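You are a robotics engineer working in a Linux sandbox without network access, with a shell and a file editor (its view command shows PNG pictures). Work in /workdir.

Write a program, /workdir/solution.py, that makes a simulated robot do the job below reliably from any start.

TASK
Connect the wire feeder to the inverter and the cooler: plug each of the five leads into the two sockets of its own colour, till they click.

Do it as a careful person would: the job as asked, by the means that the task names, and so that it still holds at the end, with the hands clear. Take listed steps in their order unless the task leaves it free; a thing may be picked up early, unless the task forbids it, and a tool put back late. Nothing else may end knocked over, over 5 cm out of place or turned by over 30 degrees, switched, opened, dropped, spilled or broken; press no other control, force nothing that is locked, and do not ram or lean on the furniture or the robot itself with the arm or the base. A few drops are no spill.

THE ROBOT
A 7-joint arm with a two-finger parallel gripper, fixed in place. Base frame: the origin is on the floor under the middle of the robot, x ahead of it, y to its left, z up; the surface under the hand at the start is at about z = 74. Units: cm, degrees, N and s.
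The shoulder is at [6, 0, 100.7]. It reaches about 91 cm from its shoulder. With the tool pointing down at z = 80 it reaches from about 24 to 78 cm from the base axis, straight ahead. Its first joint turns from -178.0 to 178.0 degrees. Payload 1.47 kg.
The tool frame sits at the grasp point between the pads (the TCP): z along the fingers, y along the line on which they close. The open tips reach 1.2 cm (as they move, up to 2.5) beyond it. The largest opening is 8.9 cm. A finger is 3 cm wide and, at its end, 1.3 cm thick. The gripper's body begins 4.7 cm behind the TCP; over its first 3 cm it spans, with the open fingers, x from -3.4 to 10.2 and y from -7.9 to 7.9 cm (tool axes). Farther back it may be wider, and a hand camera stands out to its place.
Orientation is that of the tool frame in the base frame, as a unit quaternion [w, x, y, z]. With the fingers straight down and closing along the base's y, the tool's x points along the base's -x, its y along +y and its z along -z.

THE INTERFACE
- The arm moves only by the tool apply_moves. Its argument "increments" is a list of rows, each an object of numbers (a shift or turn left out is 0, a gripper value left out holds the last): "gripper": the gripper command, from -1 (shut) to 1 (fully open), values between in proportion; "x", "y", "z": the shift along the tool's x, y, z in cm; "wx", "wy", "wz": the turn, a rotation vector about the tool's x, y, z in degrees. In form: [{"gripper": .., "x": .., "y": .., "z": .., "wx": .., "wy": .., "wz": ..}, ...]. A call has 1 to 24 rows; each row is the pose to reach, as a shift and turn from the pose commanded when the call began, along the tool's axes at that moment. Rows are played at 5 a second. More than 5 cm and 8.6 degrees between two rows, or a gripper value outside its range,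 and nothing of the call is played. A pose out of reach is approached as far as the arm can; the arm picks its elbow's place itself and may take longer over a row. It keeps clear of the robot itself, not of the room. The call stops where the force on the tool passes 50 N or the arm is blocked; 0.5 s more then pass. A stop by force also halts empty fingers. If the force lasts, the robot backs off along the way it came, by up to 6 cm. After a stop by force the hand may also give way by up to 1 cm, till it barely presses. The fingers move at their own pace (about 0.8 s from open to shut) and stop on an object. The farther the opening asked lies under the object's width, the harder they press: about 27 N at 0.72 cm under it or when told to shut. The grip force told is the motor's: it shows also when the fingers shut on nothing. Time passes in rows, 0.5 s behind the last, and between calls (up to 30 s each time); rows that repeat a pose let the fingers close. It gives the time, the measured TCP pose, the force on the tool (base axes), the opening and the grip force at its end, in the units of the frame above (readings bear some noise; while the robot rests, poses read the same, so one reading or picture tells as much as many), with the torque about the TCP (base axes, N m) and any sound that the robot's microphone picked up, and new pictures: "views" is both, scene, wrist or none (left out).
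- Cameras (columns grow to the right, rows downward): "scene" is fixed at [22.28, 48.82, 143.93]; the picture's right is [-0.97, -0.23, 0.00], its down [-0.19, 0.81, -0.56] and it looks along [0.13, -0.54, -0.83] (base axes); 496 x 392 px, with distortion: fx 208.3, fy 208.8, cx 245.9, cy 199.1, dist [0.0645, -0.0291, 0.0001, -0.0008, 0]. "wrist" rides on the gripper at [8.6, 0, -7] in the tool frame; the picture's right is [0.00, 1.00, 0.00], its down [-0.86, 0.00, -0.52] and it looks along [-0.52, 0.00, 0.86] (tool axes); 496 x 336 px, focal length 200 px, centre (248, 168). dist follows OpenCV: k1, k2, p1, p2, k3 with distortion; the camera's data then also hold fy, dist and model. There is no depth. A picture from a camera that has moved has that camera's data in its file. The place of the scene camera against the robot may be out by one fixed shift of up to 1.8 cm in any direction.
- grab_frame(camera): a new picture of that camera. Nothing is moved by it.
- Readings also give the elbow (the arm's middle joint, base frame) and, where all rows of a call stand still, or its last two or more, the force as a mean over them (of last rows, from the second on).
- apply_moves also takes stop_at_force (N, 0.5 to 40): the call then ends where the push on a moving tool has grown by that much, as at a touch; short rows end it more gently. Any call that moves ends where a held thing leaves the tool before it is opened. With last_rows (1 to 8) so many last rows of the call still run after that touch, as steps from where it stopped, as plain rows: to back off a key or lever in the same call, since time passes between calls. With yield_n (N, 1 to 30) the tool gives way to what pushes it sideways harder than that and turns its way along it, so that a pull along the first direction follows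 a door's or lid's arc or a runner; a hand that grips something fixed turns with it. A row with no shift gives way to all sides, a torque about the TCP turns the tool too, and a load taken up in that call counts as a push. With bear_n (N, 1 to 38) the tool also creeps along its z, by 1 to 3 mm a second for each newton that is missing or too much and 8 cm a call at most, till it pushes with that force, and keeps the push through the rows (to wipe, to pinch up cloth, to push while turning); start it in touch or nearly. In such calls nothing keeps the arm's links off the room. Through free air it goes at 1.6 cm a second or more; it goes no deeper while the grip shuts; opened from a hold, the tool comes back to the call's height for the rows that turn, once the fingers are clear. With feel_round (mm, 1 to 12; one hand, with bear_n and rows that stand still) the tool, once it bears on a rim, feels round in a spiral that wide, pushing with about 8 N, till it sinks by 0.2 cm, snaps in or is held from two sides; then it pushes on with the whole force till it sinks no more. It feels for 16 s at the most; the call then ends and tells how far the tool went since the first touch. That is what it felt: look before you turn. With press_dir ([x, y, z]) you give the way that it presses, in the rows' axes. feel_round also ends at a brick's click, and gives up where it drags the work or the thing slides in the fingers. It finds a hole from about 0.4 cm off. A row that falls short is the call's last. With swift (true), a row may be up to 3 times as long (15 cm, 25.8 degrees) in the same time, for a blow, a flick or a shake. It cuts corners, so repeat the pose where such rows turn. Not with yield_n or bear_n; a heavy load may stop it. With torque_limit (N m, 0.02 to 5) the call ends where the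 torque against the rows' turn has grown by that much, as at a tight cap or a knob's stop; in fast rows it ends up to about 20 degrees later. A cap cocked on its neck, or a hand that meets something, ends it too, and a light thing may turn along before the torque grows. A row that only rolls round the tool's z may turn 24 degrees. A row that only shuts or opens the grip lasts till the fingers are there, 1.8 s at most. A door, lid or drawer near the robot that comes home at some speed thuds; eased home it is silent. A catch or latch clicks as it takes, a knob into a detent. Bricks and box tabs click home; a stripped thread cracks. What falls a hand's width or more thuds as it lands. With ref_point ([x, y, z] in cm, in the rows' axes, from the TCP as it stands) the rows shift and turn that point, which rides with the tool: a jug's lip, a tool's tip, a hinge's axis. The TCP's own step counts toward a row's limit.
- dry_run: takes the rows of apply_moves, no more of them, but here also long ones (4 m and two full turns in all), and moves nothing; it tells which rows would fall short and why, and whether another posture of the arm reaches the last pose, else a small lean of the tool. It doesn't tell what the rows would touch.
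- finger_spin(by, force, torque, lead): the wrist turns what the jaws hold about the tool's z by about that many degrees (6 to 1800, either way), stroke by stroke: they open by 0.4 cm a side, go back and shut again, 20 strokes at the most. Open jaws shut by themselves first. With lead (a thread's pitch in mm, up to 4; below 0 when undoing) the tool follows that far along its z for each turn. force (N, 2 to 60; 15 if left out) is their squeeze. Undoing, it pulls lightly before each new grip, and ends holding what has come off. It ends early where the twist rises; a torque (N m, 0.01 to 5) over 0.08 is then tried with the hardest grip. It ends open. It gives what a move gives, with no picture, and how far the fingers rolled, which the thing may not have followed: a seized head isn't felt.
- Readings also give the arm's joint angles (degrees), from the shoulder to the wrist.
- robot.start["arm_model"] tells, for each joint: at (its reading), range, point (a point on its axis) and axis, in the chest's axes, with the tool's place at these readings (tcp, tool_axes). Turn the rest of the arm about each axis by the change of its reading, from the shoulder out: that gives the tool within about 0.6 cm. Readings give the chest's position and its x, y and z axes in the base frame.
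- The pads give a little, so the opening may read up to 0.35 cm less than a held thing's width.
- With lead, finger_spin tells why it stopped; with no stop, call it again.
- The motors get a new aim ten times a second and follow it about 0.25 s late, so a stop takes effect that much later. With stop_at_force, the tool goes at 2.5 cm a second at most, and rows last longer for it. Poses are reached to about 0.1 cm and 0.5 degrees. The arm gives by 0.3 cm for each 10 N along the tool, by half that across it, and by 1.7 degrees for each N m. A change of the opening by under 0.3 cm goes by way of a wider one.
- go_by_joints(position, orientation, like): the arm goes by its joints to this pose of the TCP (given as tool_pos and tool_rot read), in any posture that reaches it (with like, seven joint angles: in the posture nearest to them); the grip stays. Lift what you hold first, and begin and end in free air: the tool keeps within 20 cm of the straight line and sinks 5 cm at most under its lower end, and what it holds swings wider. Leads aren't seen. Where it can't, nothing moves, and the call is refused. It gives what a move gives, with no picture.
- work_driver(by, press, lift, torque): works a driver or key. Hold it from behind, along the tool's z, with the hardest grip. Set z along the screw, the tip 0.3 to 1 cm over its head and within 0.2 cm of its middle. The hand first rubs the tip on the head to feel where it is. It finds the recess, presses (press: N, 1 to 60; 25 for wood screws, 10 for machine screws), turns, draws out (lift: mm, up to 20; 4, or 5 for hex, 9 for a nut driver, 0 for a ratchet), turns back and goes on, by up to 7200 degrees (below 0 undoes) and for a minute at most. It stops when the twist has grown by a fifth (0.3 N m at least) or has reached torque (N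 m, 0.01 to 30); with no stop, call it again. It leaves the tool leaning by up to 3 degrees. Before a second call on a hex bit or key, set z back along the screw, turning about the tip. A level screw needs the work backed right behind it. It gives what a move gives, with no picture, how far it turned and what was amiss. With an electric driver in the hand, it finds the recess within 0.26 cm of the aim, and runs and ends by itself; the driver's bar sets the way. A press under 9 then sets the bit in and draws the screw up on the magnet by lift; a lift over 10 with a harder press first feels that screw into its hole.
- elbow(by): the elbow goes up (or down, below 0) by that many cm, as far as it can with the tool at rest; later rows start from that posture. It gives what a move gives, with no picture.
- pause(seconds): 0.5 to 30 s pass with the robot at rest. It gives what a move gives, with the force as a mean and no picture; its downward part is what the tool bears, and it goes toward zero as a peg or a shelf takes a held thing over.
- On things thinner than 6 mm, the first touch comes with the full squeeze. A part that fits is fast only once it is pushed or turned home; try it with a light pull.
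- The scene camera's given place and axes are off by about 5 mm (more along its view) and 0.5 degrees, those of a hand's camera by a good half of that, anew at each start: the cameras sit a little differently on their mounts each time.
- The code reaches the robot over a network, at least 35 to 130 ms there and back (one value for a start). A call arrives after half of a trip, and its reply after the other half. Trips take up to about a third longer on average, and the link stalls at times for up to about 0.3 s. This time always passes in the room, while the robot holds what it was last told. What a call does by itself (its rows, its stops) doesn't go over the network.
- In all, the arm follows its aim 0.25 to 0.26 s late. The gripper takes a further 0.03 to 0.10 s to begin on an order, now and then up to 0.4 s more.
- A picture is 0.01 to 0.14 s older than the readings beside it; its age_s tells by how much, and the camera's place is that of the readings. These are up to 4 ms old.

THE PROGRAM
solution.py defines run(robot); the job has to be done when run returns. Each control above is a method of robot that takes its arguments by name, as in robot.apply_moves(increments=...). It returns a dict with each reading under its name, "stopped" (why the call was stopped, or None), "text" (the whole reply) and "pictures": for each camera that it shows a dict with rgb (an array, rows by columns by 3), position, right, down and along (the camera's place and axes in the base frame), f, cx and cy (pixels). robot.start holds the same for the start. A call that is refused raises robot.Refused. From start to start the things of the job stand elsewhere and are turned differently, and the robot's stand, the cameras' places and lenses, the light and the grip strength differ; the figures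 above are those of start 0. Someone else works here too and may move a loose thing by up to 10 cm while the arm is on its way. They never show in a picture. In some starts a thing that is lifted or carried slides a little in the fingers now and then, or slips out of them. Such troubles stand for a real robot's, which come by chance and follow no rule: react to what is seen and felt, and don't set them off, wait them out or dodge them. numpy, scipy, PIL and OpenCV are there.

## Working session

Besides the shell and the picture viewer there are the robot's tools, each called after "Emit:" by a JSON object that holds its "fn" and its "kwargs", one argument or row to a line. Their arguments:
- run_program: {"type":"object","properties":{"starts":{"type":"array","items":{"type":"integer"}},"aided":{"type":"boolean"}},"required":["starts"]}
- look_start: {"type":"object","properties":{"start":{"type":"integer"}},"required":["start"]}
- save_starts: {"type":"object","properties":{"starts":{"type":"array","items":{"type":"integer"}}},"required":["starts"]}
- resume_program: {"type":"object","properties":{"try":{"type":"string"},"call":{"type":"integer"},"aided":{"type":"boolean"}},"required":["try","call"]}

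Start 0 reads:
clock: 0.0
tool_pos: [29.16, 13.29, 119.21]
tool_rot: [0.0, 0.0, 1.0, 0.0]
wrist_force: [-0.4, 0.9, 0.9]
torque: [0.0, 0.04, 0.02]
grip_width: 8.88
grasp_force: 0.0
joint angles: [59.3, -36.7, -16.0, 109.6, -9.9, 105.8, -136.4]
elbow: [0.4, -11.81, 127.11]
chest position: [-0.02, -0.01, 100.68]
chest axes: [[1.0, 0.0002, 0.0], [-0.0002, 1.0, 0.0], [0.0, 0.0, 1.0]]
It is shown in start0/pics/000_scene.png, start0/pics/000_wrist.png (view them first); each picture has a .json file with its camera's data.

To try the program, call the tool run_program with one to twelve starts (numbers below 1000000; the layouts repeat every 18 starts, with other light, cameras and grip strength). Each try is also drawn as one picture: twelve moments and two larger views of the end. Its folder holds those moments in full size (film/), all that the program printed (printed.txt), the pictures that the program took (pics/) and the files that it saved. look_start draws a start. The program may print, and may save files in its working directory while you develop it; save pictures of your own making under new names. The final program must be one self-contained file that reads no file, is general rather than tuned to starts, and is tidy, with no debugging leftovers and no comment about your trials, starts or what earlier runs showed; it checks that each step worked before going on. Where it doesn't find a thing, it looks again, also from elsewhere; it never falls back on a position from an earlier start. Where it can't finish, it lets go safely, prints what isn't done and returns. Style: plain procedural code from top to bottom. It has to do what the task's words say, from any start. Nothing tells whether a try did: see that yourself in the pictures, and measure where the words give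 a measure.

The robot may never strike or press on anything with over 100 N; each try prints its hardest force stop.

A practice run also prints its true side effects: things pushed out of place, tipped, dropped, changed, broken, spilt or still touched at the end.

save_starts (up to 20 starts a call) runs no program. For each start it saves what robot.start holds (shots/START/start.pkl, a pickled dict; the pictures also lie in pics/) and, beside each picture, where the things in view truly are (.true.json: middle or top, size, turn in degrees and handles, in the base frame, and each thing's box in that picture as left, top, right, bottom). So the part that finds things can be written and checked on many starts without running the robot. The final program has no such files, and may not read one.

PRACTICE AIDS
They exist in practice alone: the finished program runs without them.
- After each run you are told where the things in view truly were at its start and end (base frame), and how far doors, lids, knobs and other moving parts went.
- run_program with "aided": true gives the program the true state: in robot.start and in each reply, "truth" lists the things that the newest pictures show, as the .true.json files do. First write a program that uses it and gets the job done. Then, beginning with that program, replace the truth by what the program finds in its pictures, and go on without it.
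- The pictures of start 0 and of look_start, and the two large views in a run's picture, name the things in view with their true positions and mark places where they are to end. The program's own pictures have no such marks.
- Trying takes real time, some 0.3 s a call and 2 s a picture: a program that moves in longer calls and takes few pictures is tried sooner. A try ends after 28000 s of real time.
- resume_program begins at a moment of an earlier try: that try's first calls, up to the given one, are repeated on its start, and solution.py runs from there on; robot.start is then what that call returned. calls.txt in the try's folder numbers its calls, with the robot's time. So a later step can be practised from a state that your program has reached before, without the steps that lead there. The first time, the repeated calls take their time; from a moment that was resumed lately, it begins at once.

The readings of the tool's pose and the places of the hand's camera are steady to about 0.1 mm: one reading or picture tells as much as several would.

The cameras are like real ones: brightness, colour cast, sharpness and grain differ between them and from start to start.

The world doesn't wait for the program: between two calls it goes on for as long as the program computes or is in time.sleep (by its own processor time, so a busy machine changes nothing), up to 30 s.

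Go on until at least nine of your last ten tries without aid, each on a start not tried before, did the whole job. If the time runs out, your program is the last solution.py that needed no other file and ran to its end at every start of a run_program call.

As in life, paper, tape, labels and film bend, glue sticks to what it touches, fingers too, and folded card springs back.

```bash
cd /workdir; ls -laR . | head -50; cat start0/pics/*.json; nproc; free -g; python3 -c "import cv2, scipy, numpy; print(cv2.__version__, scipy.__version__, numpy.__version__)"; pip list 2>/dev/null
```

```text
.:
total 16
drwxr-xr-x  4 agent agent 4096 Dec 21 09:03 .
drwxr-xr-x 22 root  root  4096 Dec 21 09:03 ..
drwxr-xr-x  2 agent agent 4096 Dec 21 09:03 pics
drwxr-xr-x  3 agent agent 4096 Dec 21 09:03 start0

./pics:
total 8
drwxr-xr-x 2 agent agent 4096 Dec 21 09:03 .
drwxr-xr-x 4 agent agent 4096 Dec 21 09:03 ..

./start0:
total 12
drwxr-xr-x 3 agent agent 4096 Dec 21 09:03 .
drwxr-xr-x 4 agent agent 4096 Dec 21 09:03 ..
drwxr-xr-x 2 agent agent 4096 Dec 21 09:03 pics

./start0/pics:
total 512
drwxr-xr-x 2 agent agent   4096 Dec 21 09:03 .
drwxr-xr-x 3 agent agent   4096 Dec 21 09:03 ..
-rw-r--r-- 1 agent agent    275 Jan  1  1970 000_scene.json
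-rw-r--r-- 1 agent agent 273685 Jan  1  1970 000_scene.png
-rw-r--r-- 1 agent agent    193 Jan  1  1970 000_wrist.json
-rw-r--r-- 1 agent agent 231136 Jan  1  1970 000_wrist.png
{"position": [22.28, 48.82, 143.93], "right": [-0.9728, -0.2318, 0.0], "down": [-0.1921, 0.806, -0.5598], "along": [0.1298, -0.5446, -0.8286], "f": 208.3, "cx": 245.9, "cy": 199.1, "fy": 208.8, "dist": [0.0645, -0.0291, 0.0001, -0.0008, 0], "model": "radial", "age_s": 0.065}{"position": [20.47, 13.27, 126.19], "right": [-0.0009, 1.0, -0.0004], "down": [0.8552, 0.001, 0.5182], "along": [0.5182, 0.0001, -0.8552], "f": 200.2, "cx": 248.0, "cy": 168.0, "age_s": 0.041}2
               total        used        free      shared  buff/cache   available
Mem:               3           0           3           0           0           3
Swap:              0           0           0
4.12.0 1.16.1 2.3.5
```

View /workdir/start0/pics/000_scene.png

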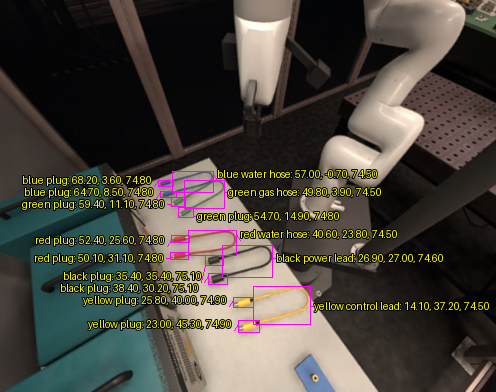

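View /workdir/start0/pics/000_wrist.png

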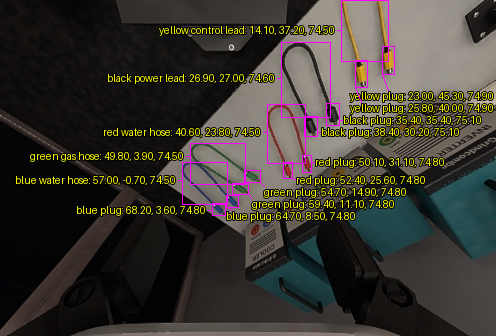

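Emit:
{"fn": "save_starts", "kwargs": {
  "starts": [0,1,2,3,4,5,6,7,8,9,10,11,12,13,14,15,16,17]
}}

```text
shots/0: start.pkl, pics/000_scene.true.json, pics/000_wrist.true.json
shots/1: start.pkl, pics/000_scene.true.json, pics/000_wrist.true.json
shots/2: start.pkl, pics/000_scene.true.json, pics/000_wrist.true.json
shots/3: start.pkl, pics/000_scene.true.json, pics/000_wrist.true.json
shots/4: start.pkl, pics/000_scene.true.json, pics/000_wrist.true.json
shots/5: start.pkl, pics/000_scene.true.json, pics/000_wrist.true.json
shots/6: start.pkl, pics/000_scene.true.json, pics/000_wrist.true.json
shots/7: start.pkl, pics/000_scene.true.json, pics/000_wrist.true.json
shots/8: start.pkl, pics/000_scene.true.json, pics/000_wrist.true.json
shots/9: start.pkl, pics/000_scene.true.json, pics/000_wrist.true.json
shots/10: start.pkl, pics/000_scene.true.json, pics/000_wrist.true.json
shots/11: start.pkl, pics/000_scene.true.json, pics/000_wrist.true.json
shots/12: start.pkl, pics/000_scene.true.json, pics/000_wrist.true.json
shots/13: start.pkl, pics/000_scene.true.json, pics/000_wrist.true.json
shots/14: start.pkl, pics/000_scene.true.json, pics/000_wrist.true.json
shots/15: start.pkl, pics/000_scene.true.json, pics/000_wrist.true.json
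shots/16: start.pkl, pics/000_scene.true.json, pics/000_wrist.true.json
shots/17: start.pkl, pics/000_scene.true.json, pics/000_wrist.true.json
```

Emit:
{"fn": "look_start", "kwargs": {
  "start": 1
}}

```text
clock: 0.0
tool_pos: [33.61, 25.0, 118.59]
tool_rot: [0.0, 0.0, 1.0, 0.0]
wrist_force: [-1.4, 0.1, -1.3]
torque: [-0.01, -0.02, 0.0]
grip_width: 8.86
grasp_force: 0.0
joint angles: [42.5, -16.0, -0.3, 97.0, -0.1, 98.9, -137.8]
elbow: [3.64, -2.28, 130.26]
chest position: [0.0, -0.01, 100.69]
chest axes: [[1.0, 0.0002, 0.0], [-0.0002, 1.0, 0.0], [0.0, 0.0, 1.0]]
pictures: runs/002_start1/pics/000_scene.png, runs/002_start1/pics/000_wrist.png
```

```bash
cd /workdir; cat shots/0/pics/000_scene.true.json; echo; cat shots/0/pics/000_wrist.true.json; echo; ls shots/0/pics; python3 -c "
import pickle
d=pickle.load(open('shots/0/start.pkl','rb'))
for k,v in d.items():
    if k!='pictures': print(k,repr(v))
for k,v in d['pictures'].items():
    print(k,{a:(b if a!='rgb' else b.shape) for a,b in v.items()})
"
```

```text
{"time_s": 0.0, "things": [{"name": "yellow control lead", "centre": [14.1, 37.2, 74.5], "corners": [[23.2, 38.6, 74.9], [20.4, 44.0, 74.9], [7.2, 35.8, 74.3], [9.1, 32.3, 74.3]], "top_z": 74.9, "box": [253, 286, 310, 324]}, {"name": "yellow plug", "centre": [23.0, 45.3, 74.9], "size": [1.8, 1.8, 6.1], "yaw": -62.0, "tilt": 90, "foot_top_z": [74.0, 75.8], "box": [238, 320, 259, 332]}, {"name": "yellow plug", "centre": [25.8, 40.0, 74.9], "size": [1.8, 1.8, 6.1], "yaw": -62.0, "tilt": 90, "foot_top_z": [74.0, 75.8], "box": [233, 297, 253, 307]}, {"name": "black power lead", "centre": [26.9, 27.0, 74.6], "corners": [[35.9, 28.8, 75.1], [32.9, 34.0, 75.1], [20.2, 26.0, 74.4], [22.6, 21.6, 74.4]], "top_z": 75.1, "box": [222, 245, 272, 277]}, {"name": "black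 plug", "centre": [35.4, 35.4, 75.1], "size": [2.2, 2.2, 6.1], "yaw": -60.0, "tilt": 90, "foot_top_z": [74.0, 76.2], "box": [208, 273, 227, 284]}, {"name": "black plug", "centre": [38.4, 30.2, 75.1], "size": [2.2, 2.2, 6.1], "yaw": -60.0, "tilt": 90, "foot_top_z": [74.0, 76.2], "box": [205, 255, 223, 265]}, {"name": "red water hose", "centre": [40.6, 23.8, 74.5], "corners": [[49.7, 24.5, 74.8], [47.3, 30.0, 74.8], [33.4, 22.8, 74.3], [35.1, 19.3, 74.3]], "top_z": 74.8, "box": [188, 230, 236, 255]}, {"name": "red plug", "centre": [50.1, 31.1, 74.8], "size": [1.7, 1.7, 6.1], "yaw": -67.0, "tilt": 90, "foot_top_z": [74.0, 75.7], "box": [170, 252, 188, 259]}, {"name": "red plug", "centre": [52.4, 25.6, 74.8], "size": [1.7, 1.7, 6.1], "yaw": -66.0, "tilt": 90, "foot_top_z": [74.0, 75.7], "box": [171, 235, 189, 242]}, {"name": "green gas hose", "centre": [49.8, 3.9, 74.5], "corners": [[47.0, -2.7, 74.3], [57.5, 8.8, 74.8], [52.8, 12.5, 74.8], [44.0, 0.5, 74.4]], "top_z": 74.8, "box": [184, 180, 224, 208]}, {"name": "green plug", "centre": [54.7, 14.9, 74.8], "size": [1.7, 1.7, 6.1], "yaw": -38.0, "tilt": 90, "foot_top_z": [74.0, 75.7], "box": [178, 207, 193, 217]}, {"name": "green plug", "centre": [59.4, 11.1, 74.8], "size": [1.7, 1.7, 6.1], "yaw": -38.0, "tilt": 90, "foot_top_z": [74.0, 75.7], "box": [171, 197, 185, 206]}, {"name": "blue water hose", "centre": [57.0, -0.7, 74.5], "corners": [[65.8, 1.9, 74.8], [62.3, 6.8, 74.8], [50.2, -3.1, 74.3], [52.5, -6.2, 74.3]], "top_z": 74.8, "box": [172, 171, 213, 192]}, {"name": "blue plug", "centre": [64.7, 8.5, 74.8], "size": [1.7, 1.7, 6.1], "yaw": -55.0, "tilt": 90, "foot_top_z": [74.0, 75.7], "box": [160, 191, 176, 197]}, {"name": "blue plug", "centre": [68.2, 3.6, 74.8], "size": [1.7, 1.7, 6.1], "yaw": -55.0, "tilt": 90, "foot_top_z":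 [74.0, 75.7], "box": [158, 180, 173, 186]}]}
{"time_s": 0.0, "things": [{"name": "yellow control lead", "centre": [14.1, 37.2, 74.5], "corners": [[23.2, 38.6, 74.9], [20.4, 44.0, 74.9], [7.2, 35.8, 74.3], [9.1, 32.3, 74.3]], "top_z": 74.9, "box": [341, 0, 388, 61]}, {"name": "yellow plug", "centre": [23.0, 45.3, 74.9], "size": [1.8, 1.8, 6.1], "yaw": -62.0, "tilt": 90, "foot_top_z": [74.0, 75.8], "box": [382, 46, 394, 74]}, {"name": "yellow plug", "centre": [25.8, 40.0, 74.9], "size": [1.8, 1.8, 6.1], "yaw": -62.0, "tilt": 90, "foot_top_z": [74.0, 75.8], "box": [355, 60, 367, 87]}, {"name": "black power lead", "centre": [26.9, 27.0, 74.6], "corners": [[35.9, 28.8, 75.1], [32.9, 34.0, 75.1], [20.2, 26.0, 74.4], [22.6, 21.6, 74.4]], "top_z": 75.1, "box": [281, 42, 330, 117]}, {"name": "black plug", "centre": [35.4, 35.4, 75.1], "size": [2.2, 2.2, 6.1], "yaw": -60.0, "tilt": 90, "foot_top_z": [74.0, 76.2], "box": [326, 103, 339, 125]}, {"name": "black plug", "centre": [38.4, 30.2, 75.1], "size": [2.2, 2.2, 6.1], "yaw": -60.0, "tilt": 90, "foot_top_z": [74.0, 76.2], "box": [304, 116, 317, 136]}, {"name": "red water hose", "centre": [40.6, 23.8, 74.5], "corners": [[49.7, 24.5, 74.8], [47.3, 30.0, 74.8], [33.4, 22.8, 74.3], [35.1, 19.3, 74.3]], "top_z": 74.8, "box": [267, 104, 305, 163]}, {"name": "red plug", "centre": [50.1, 31.1, 74.8], "size": [1.7, 1.7, 6.1], "yaw": -67.0, "tilt": 90, "foot_top_z": [74.0, 75.7], "box": [302, 155, 311, 172]}, {"name": "red plug", "centre": [52.4, 25.6, 74.8], "size": [1.7, 1.7, 6.1], "yaw": -66.0, "tilt": 90, "foot_top_z": [74.0, 75.7], "box": [283, 162, 292, 178]}, {"name": "green gas hose", "centre": [49.8, 3.9, 74.5], "corners": [[47.0, -2.7, 74.3], [57.5, 8.8, 74.8], [52.8, 12.5, 74.8], [44.0, 0.5, 74.4]], "top_z": 74.8, "box": [190, 143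, 245, 184]}, {"name": "green plug", "centre": [54.7, 14.9, 74.8], "size": [1.7, 1.7, 6.1], "yaw": -38.0, "tilt": 90, "foot_top_z": [74.0, 75.7], "box": [244, 170, 260, 182]}, {"name": "green plug", "centre": [59.4, 11.1, 74.8], "size": [1.7, 1.7, 6.1], "yaw": -38.0, "tilt": 90, "foot_top_z": [74.0, 75.7], "box": [232, 183, 248, 194]}, {"name": "blue water hose", "centre": [57.0, -0.7, 74.5], "corners": [[65.8, 1.9, 74.8], [62.3, 6.8, 74.8], [50.2, -3.1, 74.3], [52.5, -6.2, 74.3]], "top_z": 74.8, "box": [182, 162, 227, 204]}, {"name": "blue plug", "centre": [64.7, 8.5, 74.8], "size": [1.7, 1.7, 6.1], "yaw": -55.0, "tilt": 90, "foot_top_z": [74.0, 75.7], "box": [226, 195, 238, 207]}, {"name": "blue plug", "centre": [68.2, 3.6, 74.8], "size": [1.7, 1.7, 6.1], "yaw": -55.0, "tilt": 90, "foot_top_z": [74.0, 75.7], "box": [212, 203, 225, 215]}]}
000_scene.json
000_scene.png
000_scene.true.json
000_wrist.json
000_wrist.png
000_wrist.true.json
stopped None
text 'clock: 0.0\ntool_pos: [29.16, 13.29, 119.21]\ntool_rot: [0.0, 0.0, 1.0, 0.0]\nwrist_force: [-0.4, 0.9, 0.9]\ntorque: [0.0, 0.04, 0.02]\ngrip_width: 8.88\ngrasp_force: 0.0\njoint angles: [59.3, -36.7, -16.0, 109.6, -9.9, 105.8, -136.4]\nelbow: [0.4, -11.81, 127.11]\nchest position: [-0.02, -0.01, 100.68]\nchest axes: [[1.0, 0.0002, 0.0], [-0.0002, 1.0, 0.0], [0.0, 0.0, 1.0]]'
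clock 0.0
tool_pos [29.16, 13.29, 119.21]
tool_rot [0.0, 0.0, 1.0, 0.0]
wrist_force [-0.4, 0.9, 0.9]
torque [0.0, 0.04, 0.02]
grip_width 8.88
grasp_force 0.0
joint angles [59.3, -36.7, -16.0, 109.6, -9.9, 105.8, -136.4]
elbow [0.4, -11.81, 127.11]
chest position [-0.02, -0.01, 100.68]
chest axes [[1.0, 0.0002, 0.0], [-0.0002, 1.0, 0.0], [0.0, 0.0, 1.0]]
arm_model {'at': [59.3, -36.65, -16.03, 109.56, -9.86, 105.79, -136.4], 'range': [[-175.0, 175.0], [-116.0, 118.0], [-175.0, 175.0], [-3.0, 181.0], [-175.0, 175.0], [-95.0, 178.0], [-175.0, 175.0]], 'point': [[6.0, 0.0, 0.0], [6.0, 0.0, 0.0], [-2.93, -15.04, 23.51], [0.38, -12.3, 26.52], [23.66, 8.04, 43.19], [23.66, 8.04, 43.19], [29.16, 13.28, 33.49]], 'axis': [[0.0, 0.0, 1.0], [-0.8598, 0.5106, 0.0], [-0.3048, -0.5133, 0.8023], [-0.7133, 0.6812, 0.1648], [0.6967, 0.6637, 0.2721], [-0.6898, 0.724, 0.0001], [-0.0001, 0.0001, -1.0]], 'slides': [False, False, False, False, False, False, False], 'tcp': [29.16, 13.29, 18.51], 'tool_axes': [[-1.0, -0.0002, 0.0001], [-0.0002, 1.0, 0.0001], [-0.0001, 0.0001, -1.0]]}
scene {'position': array([ 22.28,  48.82, 143.93]), 'right': array([-0.9728, -0.2318,  0.    ]), 'down': array([-0.1921,  0.806 , -0.5598]), 'along': array([ 0.1298, -0.5446, -0.8286]), 'f': 208.3, 'cx': 245.9, 'cy': 199.1, 'fy': 208.8, 'dist': array([ 0.0645, -0.0291,  0.0001, -0.0008,  0.    ]), 'model': 'radial', 'age_s': 0.065, 'rgb': (392, 496, 3)}
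wrist {'position': array([ 20.47,  13.27, 126.19]), 'right': array([-9.e-04,  1.e+00, -4.e-04]), 'down': array([0.8552, 0.001 , 0.5182]), 'along': array([ 5.182e-01,  1.000e-04, -8.552e-01]), 'f': 200.2, 'cx': 248.0, 'cy': 168.0, 'age_s': 0.041, 'rgb': (336, 496, 3)}
```

```bash
cd /workdir; mkdir -p tmp; python3 -c "
import pickle,cv2,numpy as np
for cam in ['scene','wrist']:
  for h in range(2):
    ims=[pickle.load(open(f'shots/{i}/start.pkl','rb'))['pictures'][cam]['rgb'] for i in range(9*h,9*h+9)]
    M=np.vstack([np.hstack(ims[r*3:r*3+3]) for r in range(3)])
    cv2.imwrite(f'tmp/{cam}{h}.png',M[...,::-1])
"
```

```text
(no output)
```

View /workdir/tmp/scene0.png

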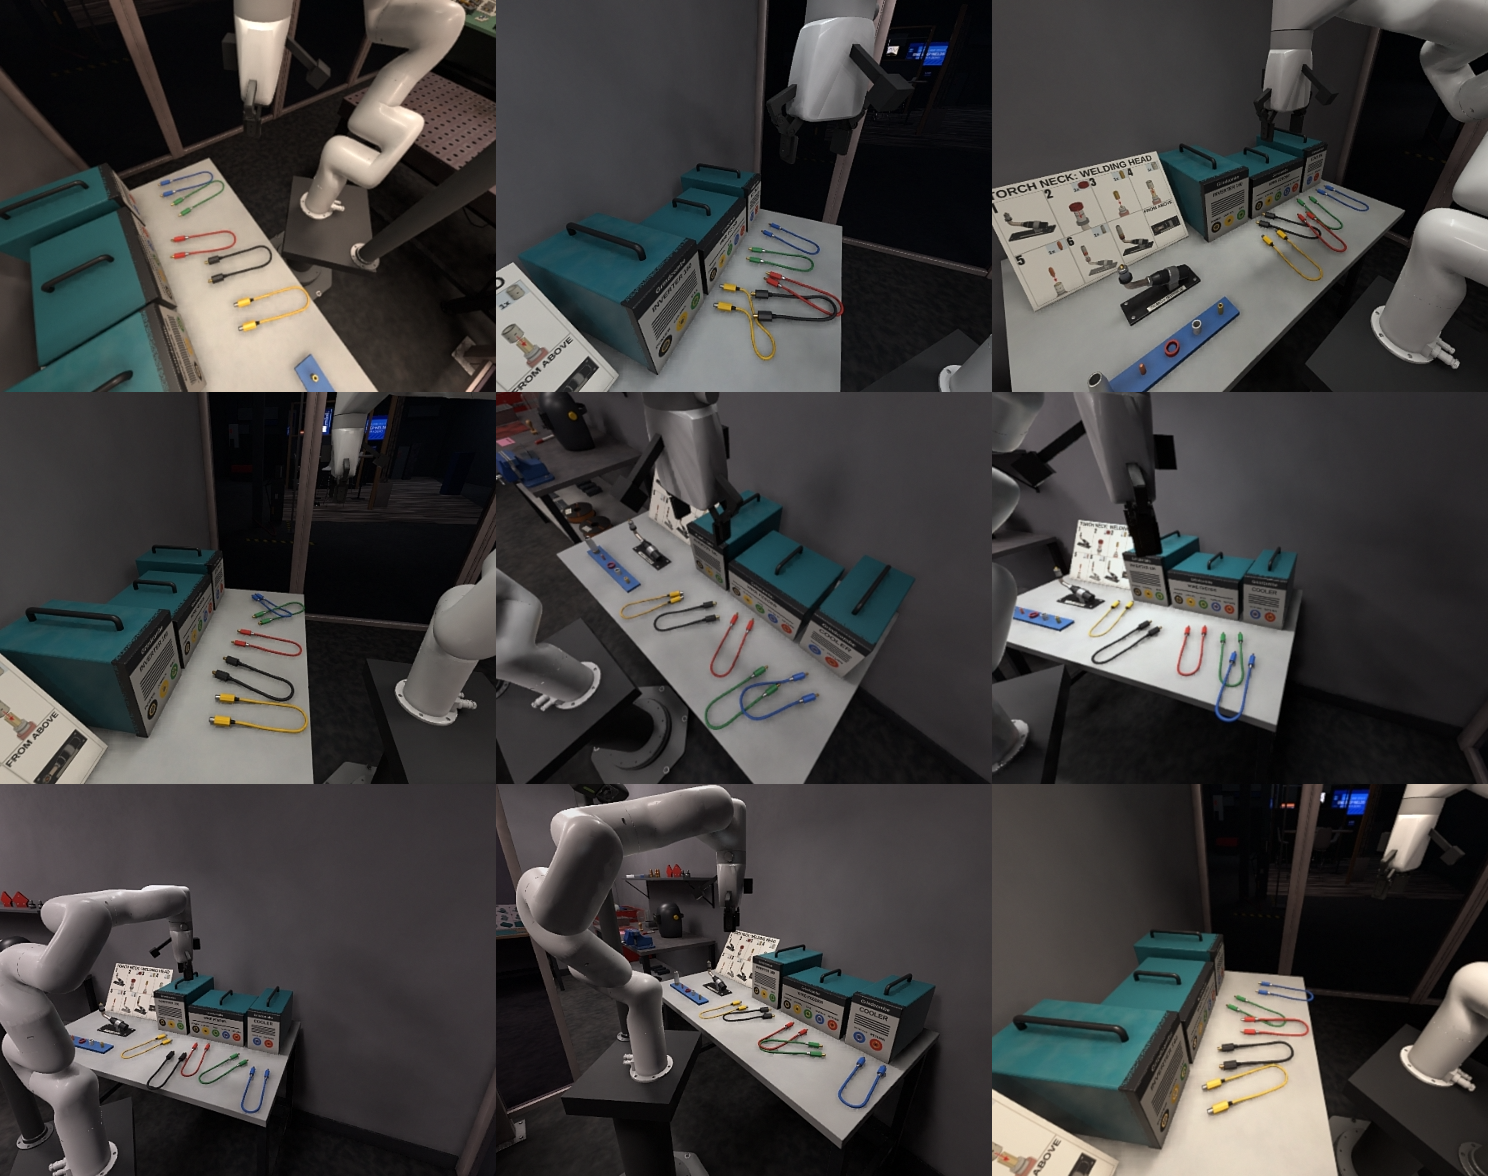

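View /workdir/tmp/wrist0.png

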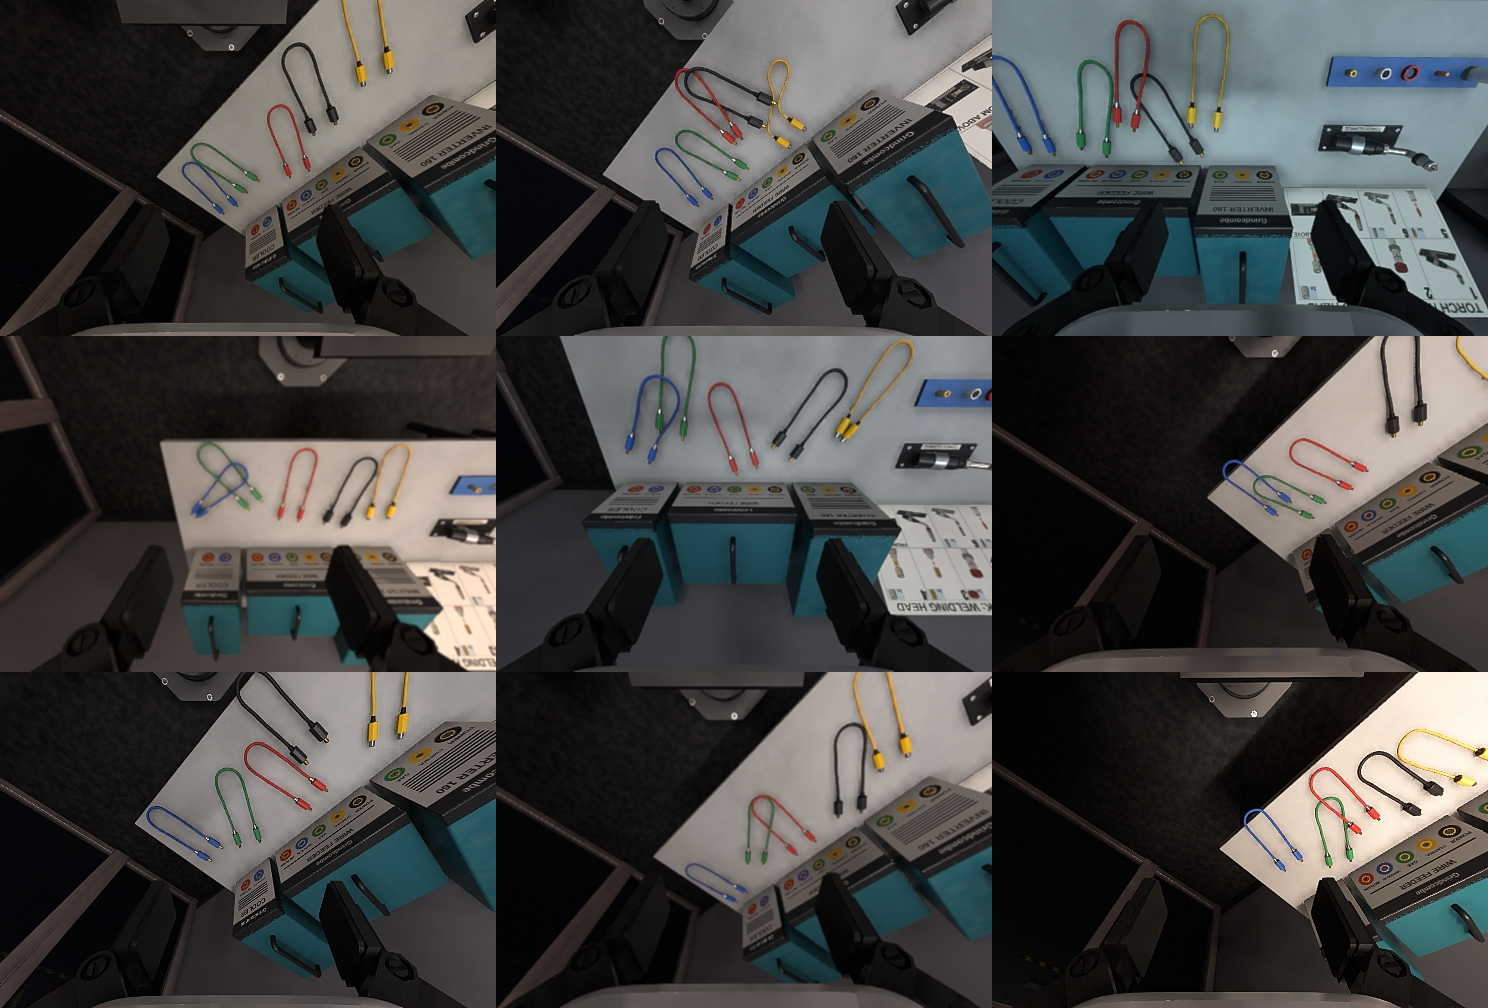

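View /workdir/tmp/wrist1.png

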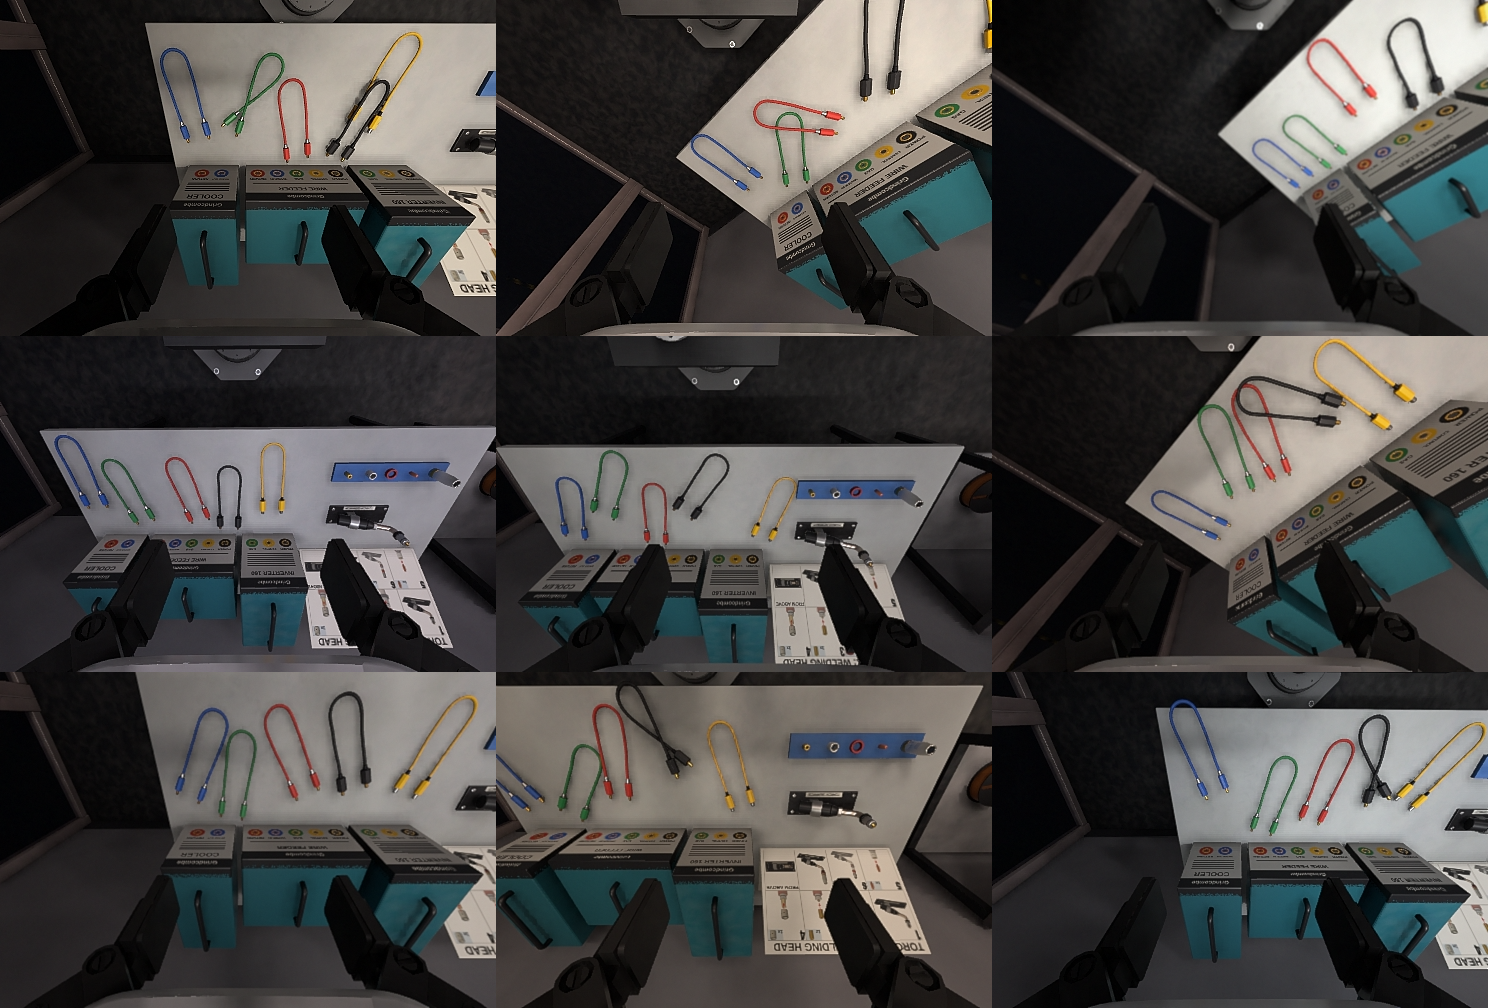

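```bash
cd /workdir; python3 -c "
import json,pickle
names=set()
for i in range(18):
    d=pickle.load(open(f'shots/{i}/start.pkl','rb'))
    T={}
    for c in ['scene','wrist']:
        for t in json.load(open(f'shots/{i}/pics/000_{c}.true.json'))['things']:
            T[(t['name'],tuple(t['centre']))]=t
            names.add(t['name'])
    print(i,d['tool_pos'],d['chest position'],d['arm_model']['point'][0],d['joint angles'])
    print('   ',' | '.join(f\"{t['name'][:3]} {t['centre']} {t['yaw']:.0f} {t['tilt']}\" for t in T.values() if 'plug' in t['name']))
print(names)
"
```

```text
0 [29.16, 13.29, 119.21] [-0.02, -0.01, 100.68] [6.0, 0.0, 0.0] [59.3, -36.7, -16.0, 109.6, -9.9, 105.8, -136.4]
    yel [23.0, 45.3, 74.9] -62 90 | yel [25.8, 40.0, 74.9] -62 90 | bla [35.4, 35.4, 75.1] -60 90 | bla [38.4, 30.2, 75.1] -60 90 | red [50.1, 31.1, 74.8] -67 90 | red [52.4, 25.6, 74.8] -66 90 | gre [54.7, 14.9, 74.8] -38 90 | gre [59.4, 11.1, 74.8] -38 90 | blu [64.7, 8.5, 74.8] -55 90 | blu [68.2, 3.6, 74.8] -55 90
1 [33.61, 25.0, 118.59] [0.0, -0.01, 100.69] [6.0, 0.0, 0.0] [42.5, -16.0, -0.3, 97.0, -0.1, 98.9, -137.8]
    yel [42.6, 38.6, 74.9] -32 90 | yel [47.7, 35.4, 74.9] -33 90 | bla [36.2, 30.0, 75.1] -24 90 | bla [42.1, 27.9, 75.1] -25 90 | red [44.5, 22.9, 75.0] -57 86 | red [46.4, 20.8, 74.8] -45 90 | gre [54.8, 24.0, 74.8] -37 90 | gre [58.8, 21.3, 74.8] -33 90 | blu [65.6, 13.2, 74.8] -60 90 | blu [68.6, 8.0, 74.8] -59 90
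2 [39.97, 5.71, 113.23] [-0.0, -0.01, 100.71] [6.0, 0.0, 0.0] [89.3, -47.8, -45.6, 110.6, -33.2, 104.3, -134.4]
    yel [45.8, 0.6, 74.9] -100 90 | yel [44.8, -5.3, 74.9] -100 90 | bla [52.8, -5.0, 75.1] -65 90 | bla [55.1, -10.6, 75.1] -64 90 | red [46.2, -18.6, 75.0] -114 87 | red [44.9, -22.5, 74.9] -106 90 | gre [53.3, -27.8, 74.8] -110 90 | gre [51.1, -33.4, 74.8] -111 90 | blu [52.7, -41.9, 74.8] -94 90 | blu [52.3, -47.9, 74.8] -94 90
3 [29.68, -27.88, 118.12] [-0.0, 0.0, 100.71] [6.0, 0.0, 0.0] [-27.9, -18.5, -16.4, 99.2, -5.2, 98.5, 135.7]
    yel [53.6, 14.5, 74.9] -87 90 | yel [53.9, 8.5, 74.9] -87 90 | bla [57.0, 1.9, 75.1] -105 90 | bla [55.5, -3.9, 75.1] -105 90 | red [54.8, -12.2, 74.8] -97 90 | red [54.1, -18.2, 74.8] -97 90 | gre [48.1, -25.6, 74.8] -53 90 | gre [50.9, -29.5, 74.9] -50 88 | blu [54.1, -41.6, 75.0] -141 85 | blu [52.4, -43.2, 74.9] -128 91
4 [42.11, -21.84, 120.88] [-0.0, 0.0, 100.7] [6.0, 0.0, 0.0] [-31.0, -4.5, -0.2, 81.5, 0.0, 103.0, 148.9]
    yel [44.2, 5.4, 74.9] -123 90 | yel [42.8, 3.1, 74.9] -111 90 | bla [49.4, -7.5, 75.1] -122 90 | bla [46.1, -12.5, 75.1] -123 90 | red [51.3, -18.7, 74.8] -71 90 | red [53.3, -24.4, 74.8] -71 90 | gre [43.7, -36.7, 74.8] -105 90 | gre [42.1, -42.4, 74.8] -105 90 | blu [50.4, -46.1, 74.8] -120 90 | blu [47.4, -51.3, 74.8] -120 90
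5 [42.14, -12.85, 118.68] [-0.01, -0.01, 100.69] [6.0, 0.0, 0.0] [-115.3, -43.9, 52.7, 91.7, 36.9, 113.5, 124.7]
    yel [30.7, 50.2, 74.9] -30 90 | yel [35.9, 47.1, 74.9] -30 90 | bla [39.7, 29.9, 75.1] -64 90 | bla [42.3, 24.5, 75.1] -64 90 | red [52.9, 19.7, 74.8] -25 90 | red [58.3, 17.2, 74.8] -25 90 | gre [62.8, 10.5, 74.8] -25 90 | gre [68.3, 8.0, 74.8] -25 90 | blu [62.1, 0.6, 74.9] -38 87 | blu [66.7, -3.0, 74.8] -39 90
6 [39.68, 23.79, 117.28] [0.01, 0.01, 100.71] [6.0, 0.0, 0.0] [38.0, -9.3, -2.4, 93.0, -0.4, 96.3, -144.4]
    yel [31.0, 56.8, 74.9] -75 90 | yel [32.6, 51.0, 74.9] -75 90 | bla [32.7, 39.2, 75.1] -39 90 | bla [37.4, 35.4, 75.1] -39 90 | red [44.2, 41.4, 74.8] -32 90 | red [49.3, 38.2, 74.8] -32 90 | gre [58.2, 26.5, 74.8] -73 90 | gre [59.9, 20.8, 74.8] -73 90 | blu [61.2, 14.1, 74.8] -38 90 | blu [66.0, 10.4, 74.8] -38 90
7 [30.6, 9.47, 117.72] [-0.01, 0.0, 100.71] [6.0, 0.0, 0.0] [63.8, -41.5, -22.3, 112.9, -15.2, 105.8, -137.6]
    yel [27.0, 46.5, 74.9] -56 90 | yel [30.4, 41.6, 74.9] -56 90 | bla [40.8, 40.7, 75.1] -76 90 | bla [42.3, 34.9, 75.1] -76 90 | red [51.0, 28.9, 74.8] -43 90 | red [55.7, 24.1, 74.9] -45 91 | gre [58.6, 16.2, 74.9] -95 87 | gre [58.5, 11.0, 74.8] -92 90 | blu [72.1, 8.7, 74.8] -37 90 | blu [76.9, 5.1, 74.8] -37 90
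8 [31.99, -1.65, 115.4] [-0.0, 0.01, 100.7] [6.0, 0.0, 0.0] [62.8, -53.0, -30.9, 116.9, -25.9, 109.8, -146.3]
    yel [30.0, 52.6, 74.9] -16 90 | yel [35.7, 50.9, 74.9] -16 90 | bla [37.6, 44.5, 75.1] -28 90 | bla [42.9, 41.7, 75.1] -28 90 | red [44.0, 32.4, 74.9] -39 90 | red [48.2, 28.9, 74.9] -37 88 | gre [56.7, 29.9, 74.8] -68 90 | gre [59.1, 24.4, 74.8] -68 90 | blu [57.0, 14.8, 74.8] -52 90 | blu [60.8, 10.1, 74.8] -51 90
9 [37.03, -27.77, 119.48] [-0.03, 0.0, 100.7] [6.0, 0.0, 0.0] [-28.9, -7.0, -11.5, 86.6, -1.4, 100.3, 139.5]
    yel [45.1, 5.9, 74.9] -105 90 | yel [42.6, -0.2, 75.0] -109 90 | bla [54.0, 0.8, 75.2] -111 90 | bla [52.3, -3.9, 75.4] -106 82 | red [52.9, -10.8, 74.8] -79 90 | red [54.4, -16.6, 74.8] -79 90 | gre [46.3, -30.1, 74.9] 72 88 | gre [44.2, -32.5, 75.1] 38 98 | blu [47.0, -39.1, 74.8] -80 90 | blu [48.0, -45.0, 74.8] -80 90
10 [29.92, 11.46, 116.71] [-0.0, 0.0, 100.7] [6.0, 0.0, 0.0] [60.2, -40.2, -18.9, 115.3, -12.4, 103.0, -137.3]
    yel [16.5, 66.6, 74.9] -56 90 | yel [19.9, 61.6, 74.9] -56 90 | bla [28.0, 44.8, 75.1] -75 90 | bla [29.6, 39.0, 75.1] -75 90 | red [36.1, 33.2, 74.9] -13 90 | red [40.4, 32.5, 74.9] -6 88 | gre [53.6, 29.4, 74.8] -75 90 | gre [55.0, 23.6, 74.8] -77 90 | blu [52.9, 14.4, 74.8] -40 90 | blu [57.5, 10.5, 74.8] -40 90
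11 [38.82, -5.4, 122.0] [0.01, -0.0, 100.69] [6.0, 0.0, 0.0] [-100.7, -45.3, 43.3, 91.4, 34.3, 120.0, 131.6]
    yel [19.5, 51.8, 74.9] -48 90 | yel [23.5, 47.4, 74.9] -47 90 | bla [38.3, 44.6, 75.1] -50 90 | bla [42.1, 40.0, 75.1] -50 90 | red [39.8, 28.3, 74.8] -40 90 | red [44.4, 24.5, 74.8] -40 90 | gre [56.4, 25.0, 74.8] -36 90 | gre [61.3, 21.5, 74.8] -36 90 | blu [64.2, 16.4, 74.8] -38 90 | blu [68.9, 12.7, 74.8] -38 90
12 [31.65, 4.73, 121.65] [0.0, 0.04, 100.71] [6.0, 0.0, 0.0] [73.0, -43.6, -28.5, 102.9, -21.3, 115.4, -137.9]
    yel [56.4, 15.4, 74.9] -88 90 | yel [56.6, 9.4, 74.9] -88 90 | bla [62.9, 1.4, 75.1] -93 90 | bla [62.5, -4.6, 75.1] -93 90 | red [59.1, -8.9, 74.8] -76 90 | red [60.6, -14.7, 74.8] -76 90 | gre [59.4, -27.2, 74.8] -76 90 | gre [60.8, -33.1, 74.8] -76 90 | blu [54.0, -40.3, 74.8] -88 90 | blu [54.2, -46.3, 74.8] -88 90
13 [28.57, 14.48, 118.5] [0.01, 0.0, 100.7] [6.0, 0.0, 0.0] [55.0, -36.0, -12.4, 111.2, -7.5, 104.0, -136.9]
    yel [61.5, 23.7, 74.9] -108 90 | yel [59.6, 18.0, 74.9] -108 90 | bla [53.2, -0.2, 75.1] -127 90 | bla [49.6, -5.0, 75.1] -127 90 | red [63.2, -11.6, 74.8] -100 90 | red [62.2, -17.6, 74.8] -100 90 | gre [53.3, -25.0, 74.8] -118 90 | gre [50.5, -30.3, 74.8] -118 90 | blu [61.2, -37.6, 74.8] -107 90 | blu [59.5, -43.4, 74.8] -107 90
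14 [43.39, 9.22, 113.39] [0.01, -0.01, 100.7] [6.0, 0.0, 0.0] [84.0, -31.5, -49.4, 105.3, -23.5, 95.9, -143.4]
    yel [36.5, 41.8, 74.9] -28 90 | yel [41.8, 39.0, 74.9] -28 90 | bla [37.7, 27.6, 75.1] -15 90 | bla [41.7, 27.4, 75.2] -6 88 | red [51.6, 20.1, 74.8] -65 90 | red [53.4, 16.3, 74.8] -57 90 | gre [55.9, 11.7, 74.8] -70 90 | gre [58.0, 6.0, 74.8] -70 90 | blu [68.1, 3.8, 74.8] -32 90 | blu [73.2, 0.6, 74.8] -32 90
15 [40.69, -16.74, 119.34] [-0.01, -0.0, 100.72] [6.0, 0.0, 0.0] [-39.3, -13.3, 10.9, 93.0, 2.5, 100.0, 151.8]
    yel [47.6, 28.2, 74.9] -106 90 | yel [45.9, 22.4, 74.9] -106 90 | bla [44.5, 12.7, 75.1] -70 90 | bla [46.6, 7.1, 75.1] -69 90 | red [45.5, 0.2, 74.8] -62 90 | red [48.4, -5.1, 74.8] -62 90 | gre [53.9, -18.3, 74.8] -100 90 | gre [52.9, -24.2, 74.8] -100 90 | blu [49.2, -29.2, 74.8] -116 90 | blu [46.6, -34.6, 74.8] -116 90
16 [38.35, 23.31, 122.37] [-0.02, -0.01, 100.69] [6.0, 0.0, 0.0] [35.6, -7.6, 0.1, 82.1, 0.0, 105.5, -144.2]
    yel [48.2, 25.0, 74.9] -74 90 | yel [49.9, 19.2, 74.9] -74 90 | bla [38.2, 7.8, 75.4] 142 99 | bla [40.3, 5.0, 75.2] 104 88 | red [46.4, -8.4, 74.8] -101 90 | red [45.9, -13.7, 74.8] -97 90 | gre [53.4, -23.3, 74.8] -125 90 | gre [50.0, -28.2, 74.8] -125 90 | blu [47.2, -34.9, 74.8] -63 90 | blu [49.9, -40.2, 74.8] -63 90
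17 [34.25, -26.25, 120.39] [-0.0, -0.01, 100.7] [6.0, 0.0, 0.0] [-27.6, -12.4, -12.4, 90.1, -2.7, 101.9, 139.7]
    yel [44.8, 23.2, 74.9] -120 90 | yel [41.8, 18.0, 74.9] -119 90 | bla [41.6, 12.2, 75.4] 130 99 | bla [43.3, 8.7, 75.2] 93 89 | red [49.3, -2.3, 74.8] -104 90 | red [47.8, -8.0, 74.8] -103 90 | gre [53.0, -16.0, 74.8] -105 90 | gre [51.5, -21.8, 74.8] -105 90 | blu [39.7, -30.4, 74.8] -70 90 | blu [41.7, -36.0, 74.8] -70 90
{'red water hose', 'green plug', 'brass tip holder', 'black power lead', 'black plug', 'blue plug', 'green gas hose', 'yellow plug', 'red plug', 'blue water hose', 'yellow control lead'}
```

```bash
cd /workdir; cat > base.py <<'EOF'
import numpy as np, cv2, pickle
from scipy.spatial.transform import Rotation as Rot

def tool_axes(yaw, tilt):
    c, s = np.cos(np.radians(yaw)), np.sin(np.radians(yaw))
    d = np.array([c, s, 0.]); up = np.array([0, 0, 1.])
    t = np.radians(tilt)
    z = np.sin(t)*d - np.cos(t)*up
    x = -np.cos(t)*d - np.sin(t)*up
    return np.column_stack([x, np.cross(z, x), z])

def pose_of(r):
    w, x, y, z = r['tool_rot']
    return np.array(r['tool_pos'], float), Rot.from_quat([x, y, z, w]).as_matrix()

def quat(R):
    x, y, z, w = Rot.from_matrix(R).as_quat()
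    return [float(w), float(x), float(y), float(z)]

def rows_to(r, p, R, step=4.5, turn=8., grip=None):
    p0, R0 = pose_of(r)
    d = R0.T @ (np.asarray(p) - p0)
    w = np.degrees(Rot.from_matrix(R0.T @ R).as_rotvec())
    n = int(max(1, np.ceil(np.linalg.norm(d)/step), np.ceil(np.linalg.norm(w)/turn)))
    rows = []
    for i in range(1, n+1):
        row = dict(zip(['x','y','z','wx','wy','wz'], map(float, np.r_[d, w]*i/n)))
        if grip is not None: row['gripper'] = grip
        rows.append(row)
    return rows

def on_plane(cam, uv, z):
    uv = np.asarray(uv, float)
    ray = np.asarray(cam['along']) + ((uv[...,0:1]-cam['cx'])*np.asarray(cam['right']) + (uv[...,1:2]-cam['cy'])*np.asarray(cam['down']))/cam['f']
    o = np.asarray(cam['position'])
    return o + ray*(z-o[2])/ray[...,2:3]
EOF
python3 -c "
from base import *
d=pickle.load(open('shots/0/start.pkl','rb'));c=d['pictures']['wrist']
for uv in [(254,228),(268,217),(292,207),(352,163),(391,140),(430,106)]:
    print(uv,on_plane(c,uv,79))
d=pickle.load(open('shots/4/start.pkl','rb'));c=d['pictures']['wrist']
for uv in [(132,153),(155,153),(197,153),(270,153),(312,153),(357,153)]:
    print(uv,on_plane(c,uv,79))
"
```

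```text
(254, 228) [72.68771076 15.31762486 79.        ]
(268, 217) [67.59631511 19.76437687 79.        ]
(292, 207) [63.29718818 27.03745546 79.        ]
(352, 163) [47.44516543 41.50496329 79.        ]
(391, 140) [40.70705386 49.59184239 79.        ]
(430, 106) [32.19891854 55.4827939  79.        ]
(132, 153) [ 58.2243424 -53.4970824  79.       ]
(155, 153) [ 58.22782591 -47.22997054  79.        ]
(197, 153) [ 58.23418916 -35.78194198  79.        ]
(270, 153) [ 58.24525549 -15.87267738  79.        ]
(312, 153) [58.2516261  -4.41140994 79.        ]
(357, 153) [58.25845475  7.87389133 79.        ]
```

```bash
cd /workdir; cat > ex1.py <<'EOF'
def go(robot, r, p, R, views='wrist', grip=None):
    rows = rows_to(r, p, R, grip=grip)
    print('DRY', robot.dry_run(increments=rows)['text'])
    r = robot.apply_moves(increments=rows, views=views)
    print(r['text'])
    return r
def run(robot):
    r = robot.start
    log = []
    for p, yaw, tilt in [((40,-25,100),0,15), ((42,-25,88),0,15), ((48,-26,82),0,15),((48,-4,82),0,15),((48,6,82),0,15), ((44,0,85),0,0), ((44,-20,85),0,0), ((46,-48,85),0,15)]:
        r = go(robot, r, p, tool_axes(yaw, tilt), views='both' if p[2]==82 else 'wrist')
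        log.append(r)
    print([k for k in r])
    print(r.get('truth'))
    pickle.dump(log, open('log.pkl','wb'))
EOF
cat base.py ex1.py > solution.py
```

```text
(no output)
```

Emit:
{"fn": "run_program", "kwargs": {
  "starts": [4],
  "aided": true
}}

```text
start 4: the program ran to its end; ended at 17 s after 16 calls; force stops 0; side effects: none; picture: runs/003_start4/film.png
truly, at the start (base frame, cm): yellow control lead middle [33.2, 9.5, 74.5]; yellow plug middle [44.2, 5.4, 74.9], turned -123.0 degrees; yellow plug middle [42.8, 3.1, 74.9], turned -111.0 degrees; black power lead middle [38.0, -3.7, 74.6]; black plug middle [49.4, -7.5, 75.1], turned -122.0 degrees; black plug middle [46.1, -12.5, 75.1], turned -123.0 degrees; red water hose middle [41.4, -25.4, 74.5]; red plug middle [51.3, -18.7, 74.8], turned -71.0 degrees; red plug middle [53.3, -24.4, 74.8], turned -71.0 degrees; green gas hose middle [31.7, -36.5, 74.5]; green plug middle [43.7, -36.7, 74.8], turned -105.0 degrees; green plug middle [42.1, -42.4, 74.8], turned -105.0 degrees; blue water hose middle [39.1, -42.6, 74.8]; blue plug middle [50.4, -46.1, 74.8], turned -120.0 degrees; blue plug middle [47.4, -51.3, 74.8], turned -120.0 degrees
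truly, at the end (base frame, cm): yellow control lead middle [33.2, 9.5, 74.5]; yellow plug middle [44.2, 5.4, 74.9], turned -123.0 degrees; yellow plug middle [42.8, 3.1, 74.9], turned -111.0 degrees; black power lead middle [38.0, -3.7, 74.6]; black plug middle [46.1, -12.5, 75.1], turned -123.0 degrees; red water hose middle [41.4, -25.4, 74.5]; red plug middle [51.3, -18.7, 74.8], turned -71.0 degrees; red plug middle [53.3, -24.4, 74.8], turned -71.0 degrees; green gas hose middle [31.7, -36.5, 74.5]; green plug middle [43.7, -36.7, 74.8], turned -105.0 degrees; green plug middle [42.1, -42.4, 74.8], turned -105.0 degrees; blue water hose middle [39.1, -42.6, 74.8]; blue plug middle [50.4, -46.1, 74.8], turned -120.0 degrees; blue plug middle [47.4, -51.3, 74.8], turned -120.0 degrees
, 1.0, 0.0], [0.0, 0.0, 1.0]]
['stopped', 'text', 'clock', 'tool_pos', 'tool_rot', 'wrist_force', 'torque', 'grip_width', 'grasp_force', 'joint angles', 'elbow', 'out of reach, approached as far as the arm can', "joints allow a turn about the tool's z of", 'chest position', 'chest axes', 'truth', 'pictures']
[{'name': 'yellow control lead', 'centre': [33.2, 9.5, 74.5], 'corners': [[40.1, 4.2, 74.9], [41.8, 7.0, 74.9], [28.1, 14.5, 74.3], [26.2, 11.0, 74.3]], 'top_z': 74.9}, {'name': 'yellow plug', 'centre': [44.2, 5.4, 74.9], 'size': [1.8, 1.8, 6.1], 'yaw': -123.0, 'tilt': 90, 'foot_top_z': [74.0, 75.8]}, {'name': 'yellow plug', 'centre': [42.8, 3.1, 74.9], 'size': [1.8, 1.8, 6.1], 'yaw': -111.0, 'tilt': 90, 'foot_top_z': [74.0, 75.8]}, {'name': 'black power lead', 'centre': [38.0, -3.7, 74.6], 'corners': [[43.6, -10.9, 75.1], [46.9, -6.0, 75.1], [34.1, 1.9, 74.4], [31.3, -2.2, 74.4]], 'top_z': 75.1}, {'name': 'black plug', 'centre': [49.4, -7.5, 75.1], 'size': [2.2, 2.2, 6.1], 'yaw':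 -122.0, 'tilt': 90, 'foot_top_z': [74.0, 76.2]}, {'name': 'black plug', 'centre': [46.1, -12.5, 75.1], 'size': [2.2, 2.2, 6.1], 'yaw': -123.0, 'tilt': 90, 'foot_top_z': [74.0, 76.2]}, {'name': 'red water hose', 'centre': [41.4, -25.4, 74.5], 'corners': [[35.6, -29.4, 74.3], [50.5, -25.3, 74.8], [48.6, -19.7, 74.8], [34.1, -25.8, 74.3]], 'top_z': 74.8}, {'name': 'red plug', 'centre': [51.3, -18.7, 74.8], 'size': [1.7, 1.7, 6.1], 'yaw': -71.0, 'tilt': 90, 'foot_top_z': [74.0, 75.7]}, {'name': 'red plug', 'centre': [53.3, -24.4, 74.8], 'size': [1.7, 1.7, 6.1], 'yaw': -71.0, 'tilt': 90, 'foot_top_z': [74.0, 75.7]}, {'name': 'green gas hose', 'centre': [31.7, -36.5, 74.5], 'corners': [[39.2, -41.7, 74.8], [40.8, -35.9, 74.8], [25.6, -32.8, 74.3], [24.5, -36.5, 74.4]], 'top_z': 74.8}, {'name': 'green plug', 'centre': [43.7, -36.7, 74.8], 'size': [1.7, 1.7, 6.1], 'yaw': -105.0, 'tilt': 90, 'foot_top_z': [74.0, 75.7]}, {'name': 'green plug', 'centre': [42.1, -42.4, 74.8], 'size': [1.7, 1.7, 6.1], 'yaw': -105.0, 'tilt': 90, 'foot_top_z': [74.0, 75.7]}, {'name': 'blue water hose', 'centre': [39.1, -42.6, 74.8], 'corners': [[44.8, -49.8, 74.8], [47.8, -44.6, 74.8], [35.4, -37.0, 74.7], [32.9, -42.6, 75.2]], 'top_z': 75.2}, {'name': 'blue plug', 'centre': [50.4, -46.1, 74.8], 'size': [1.7, 1.7, 6.1], 'yaw': -120.0, 'tilt': 90, 'foot_top_z': [74.0, 75.7]}, {'name': 'blue plug', 'centre': [47.4, -51.3, 74.8], 'size': [1.7, 1.7, 6.1], 'yaw': -120.0, 'tilt': 90, 'foot_top_z': [74.0, 75.7]}]
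```

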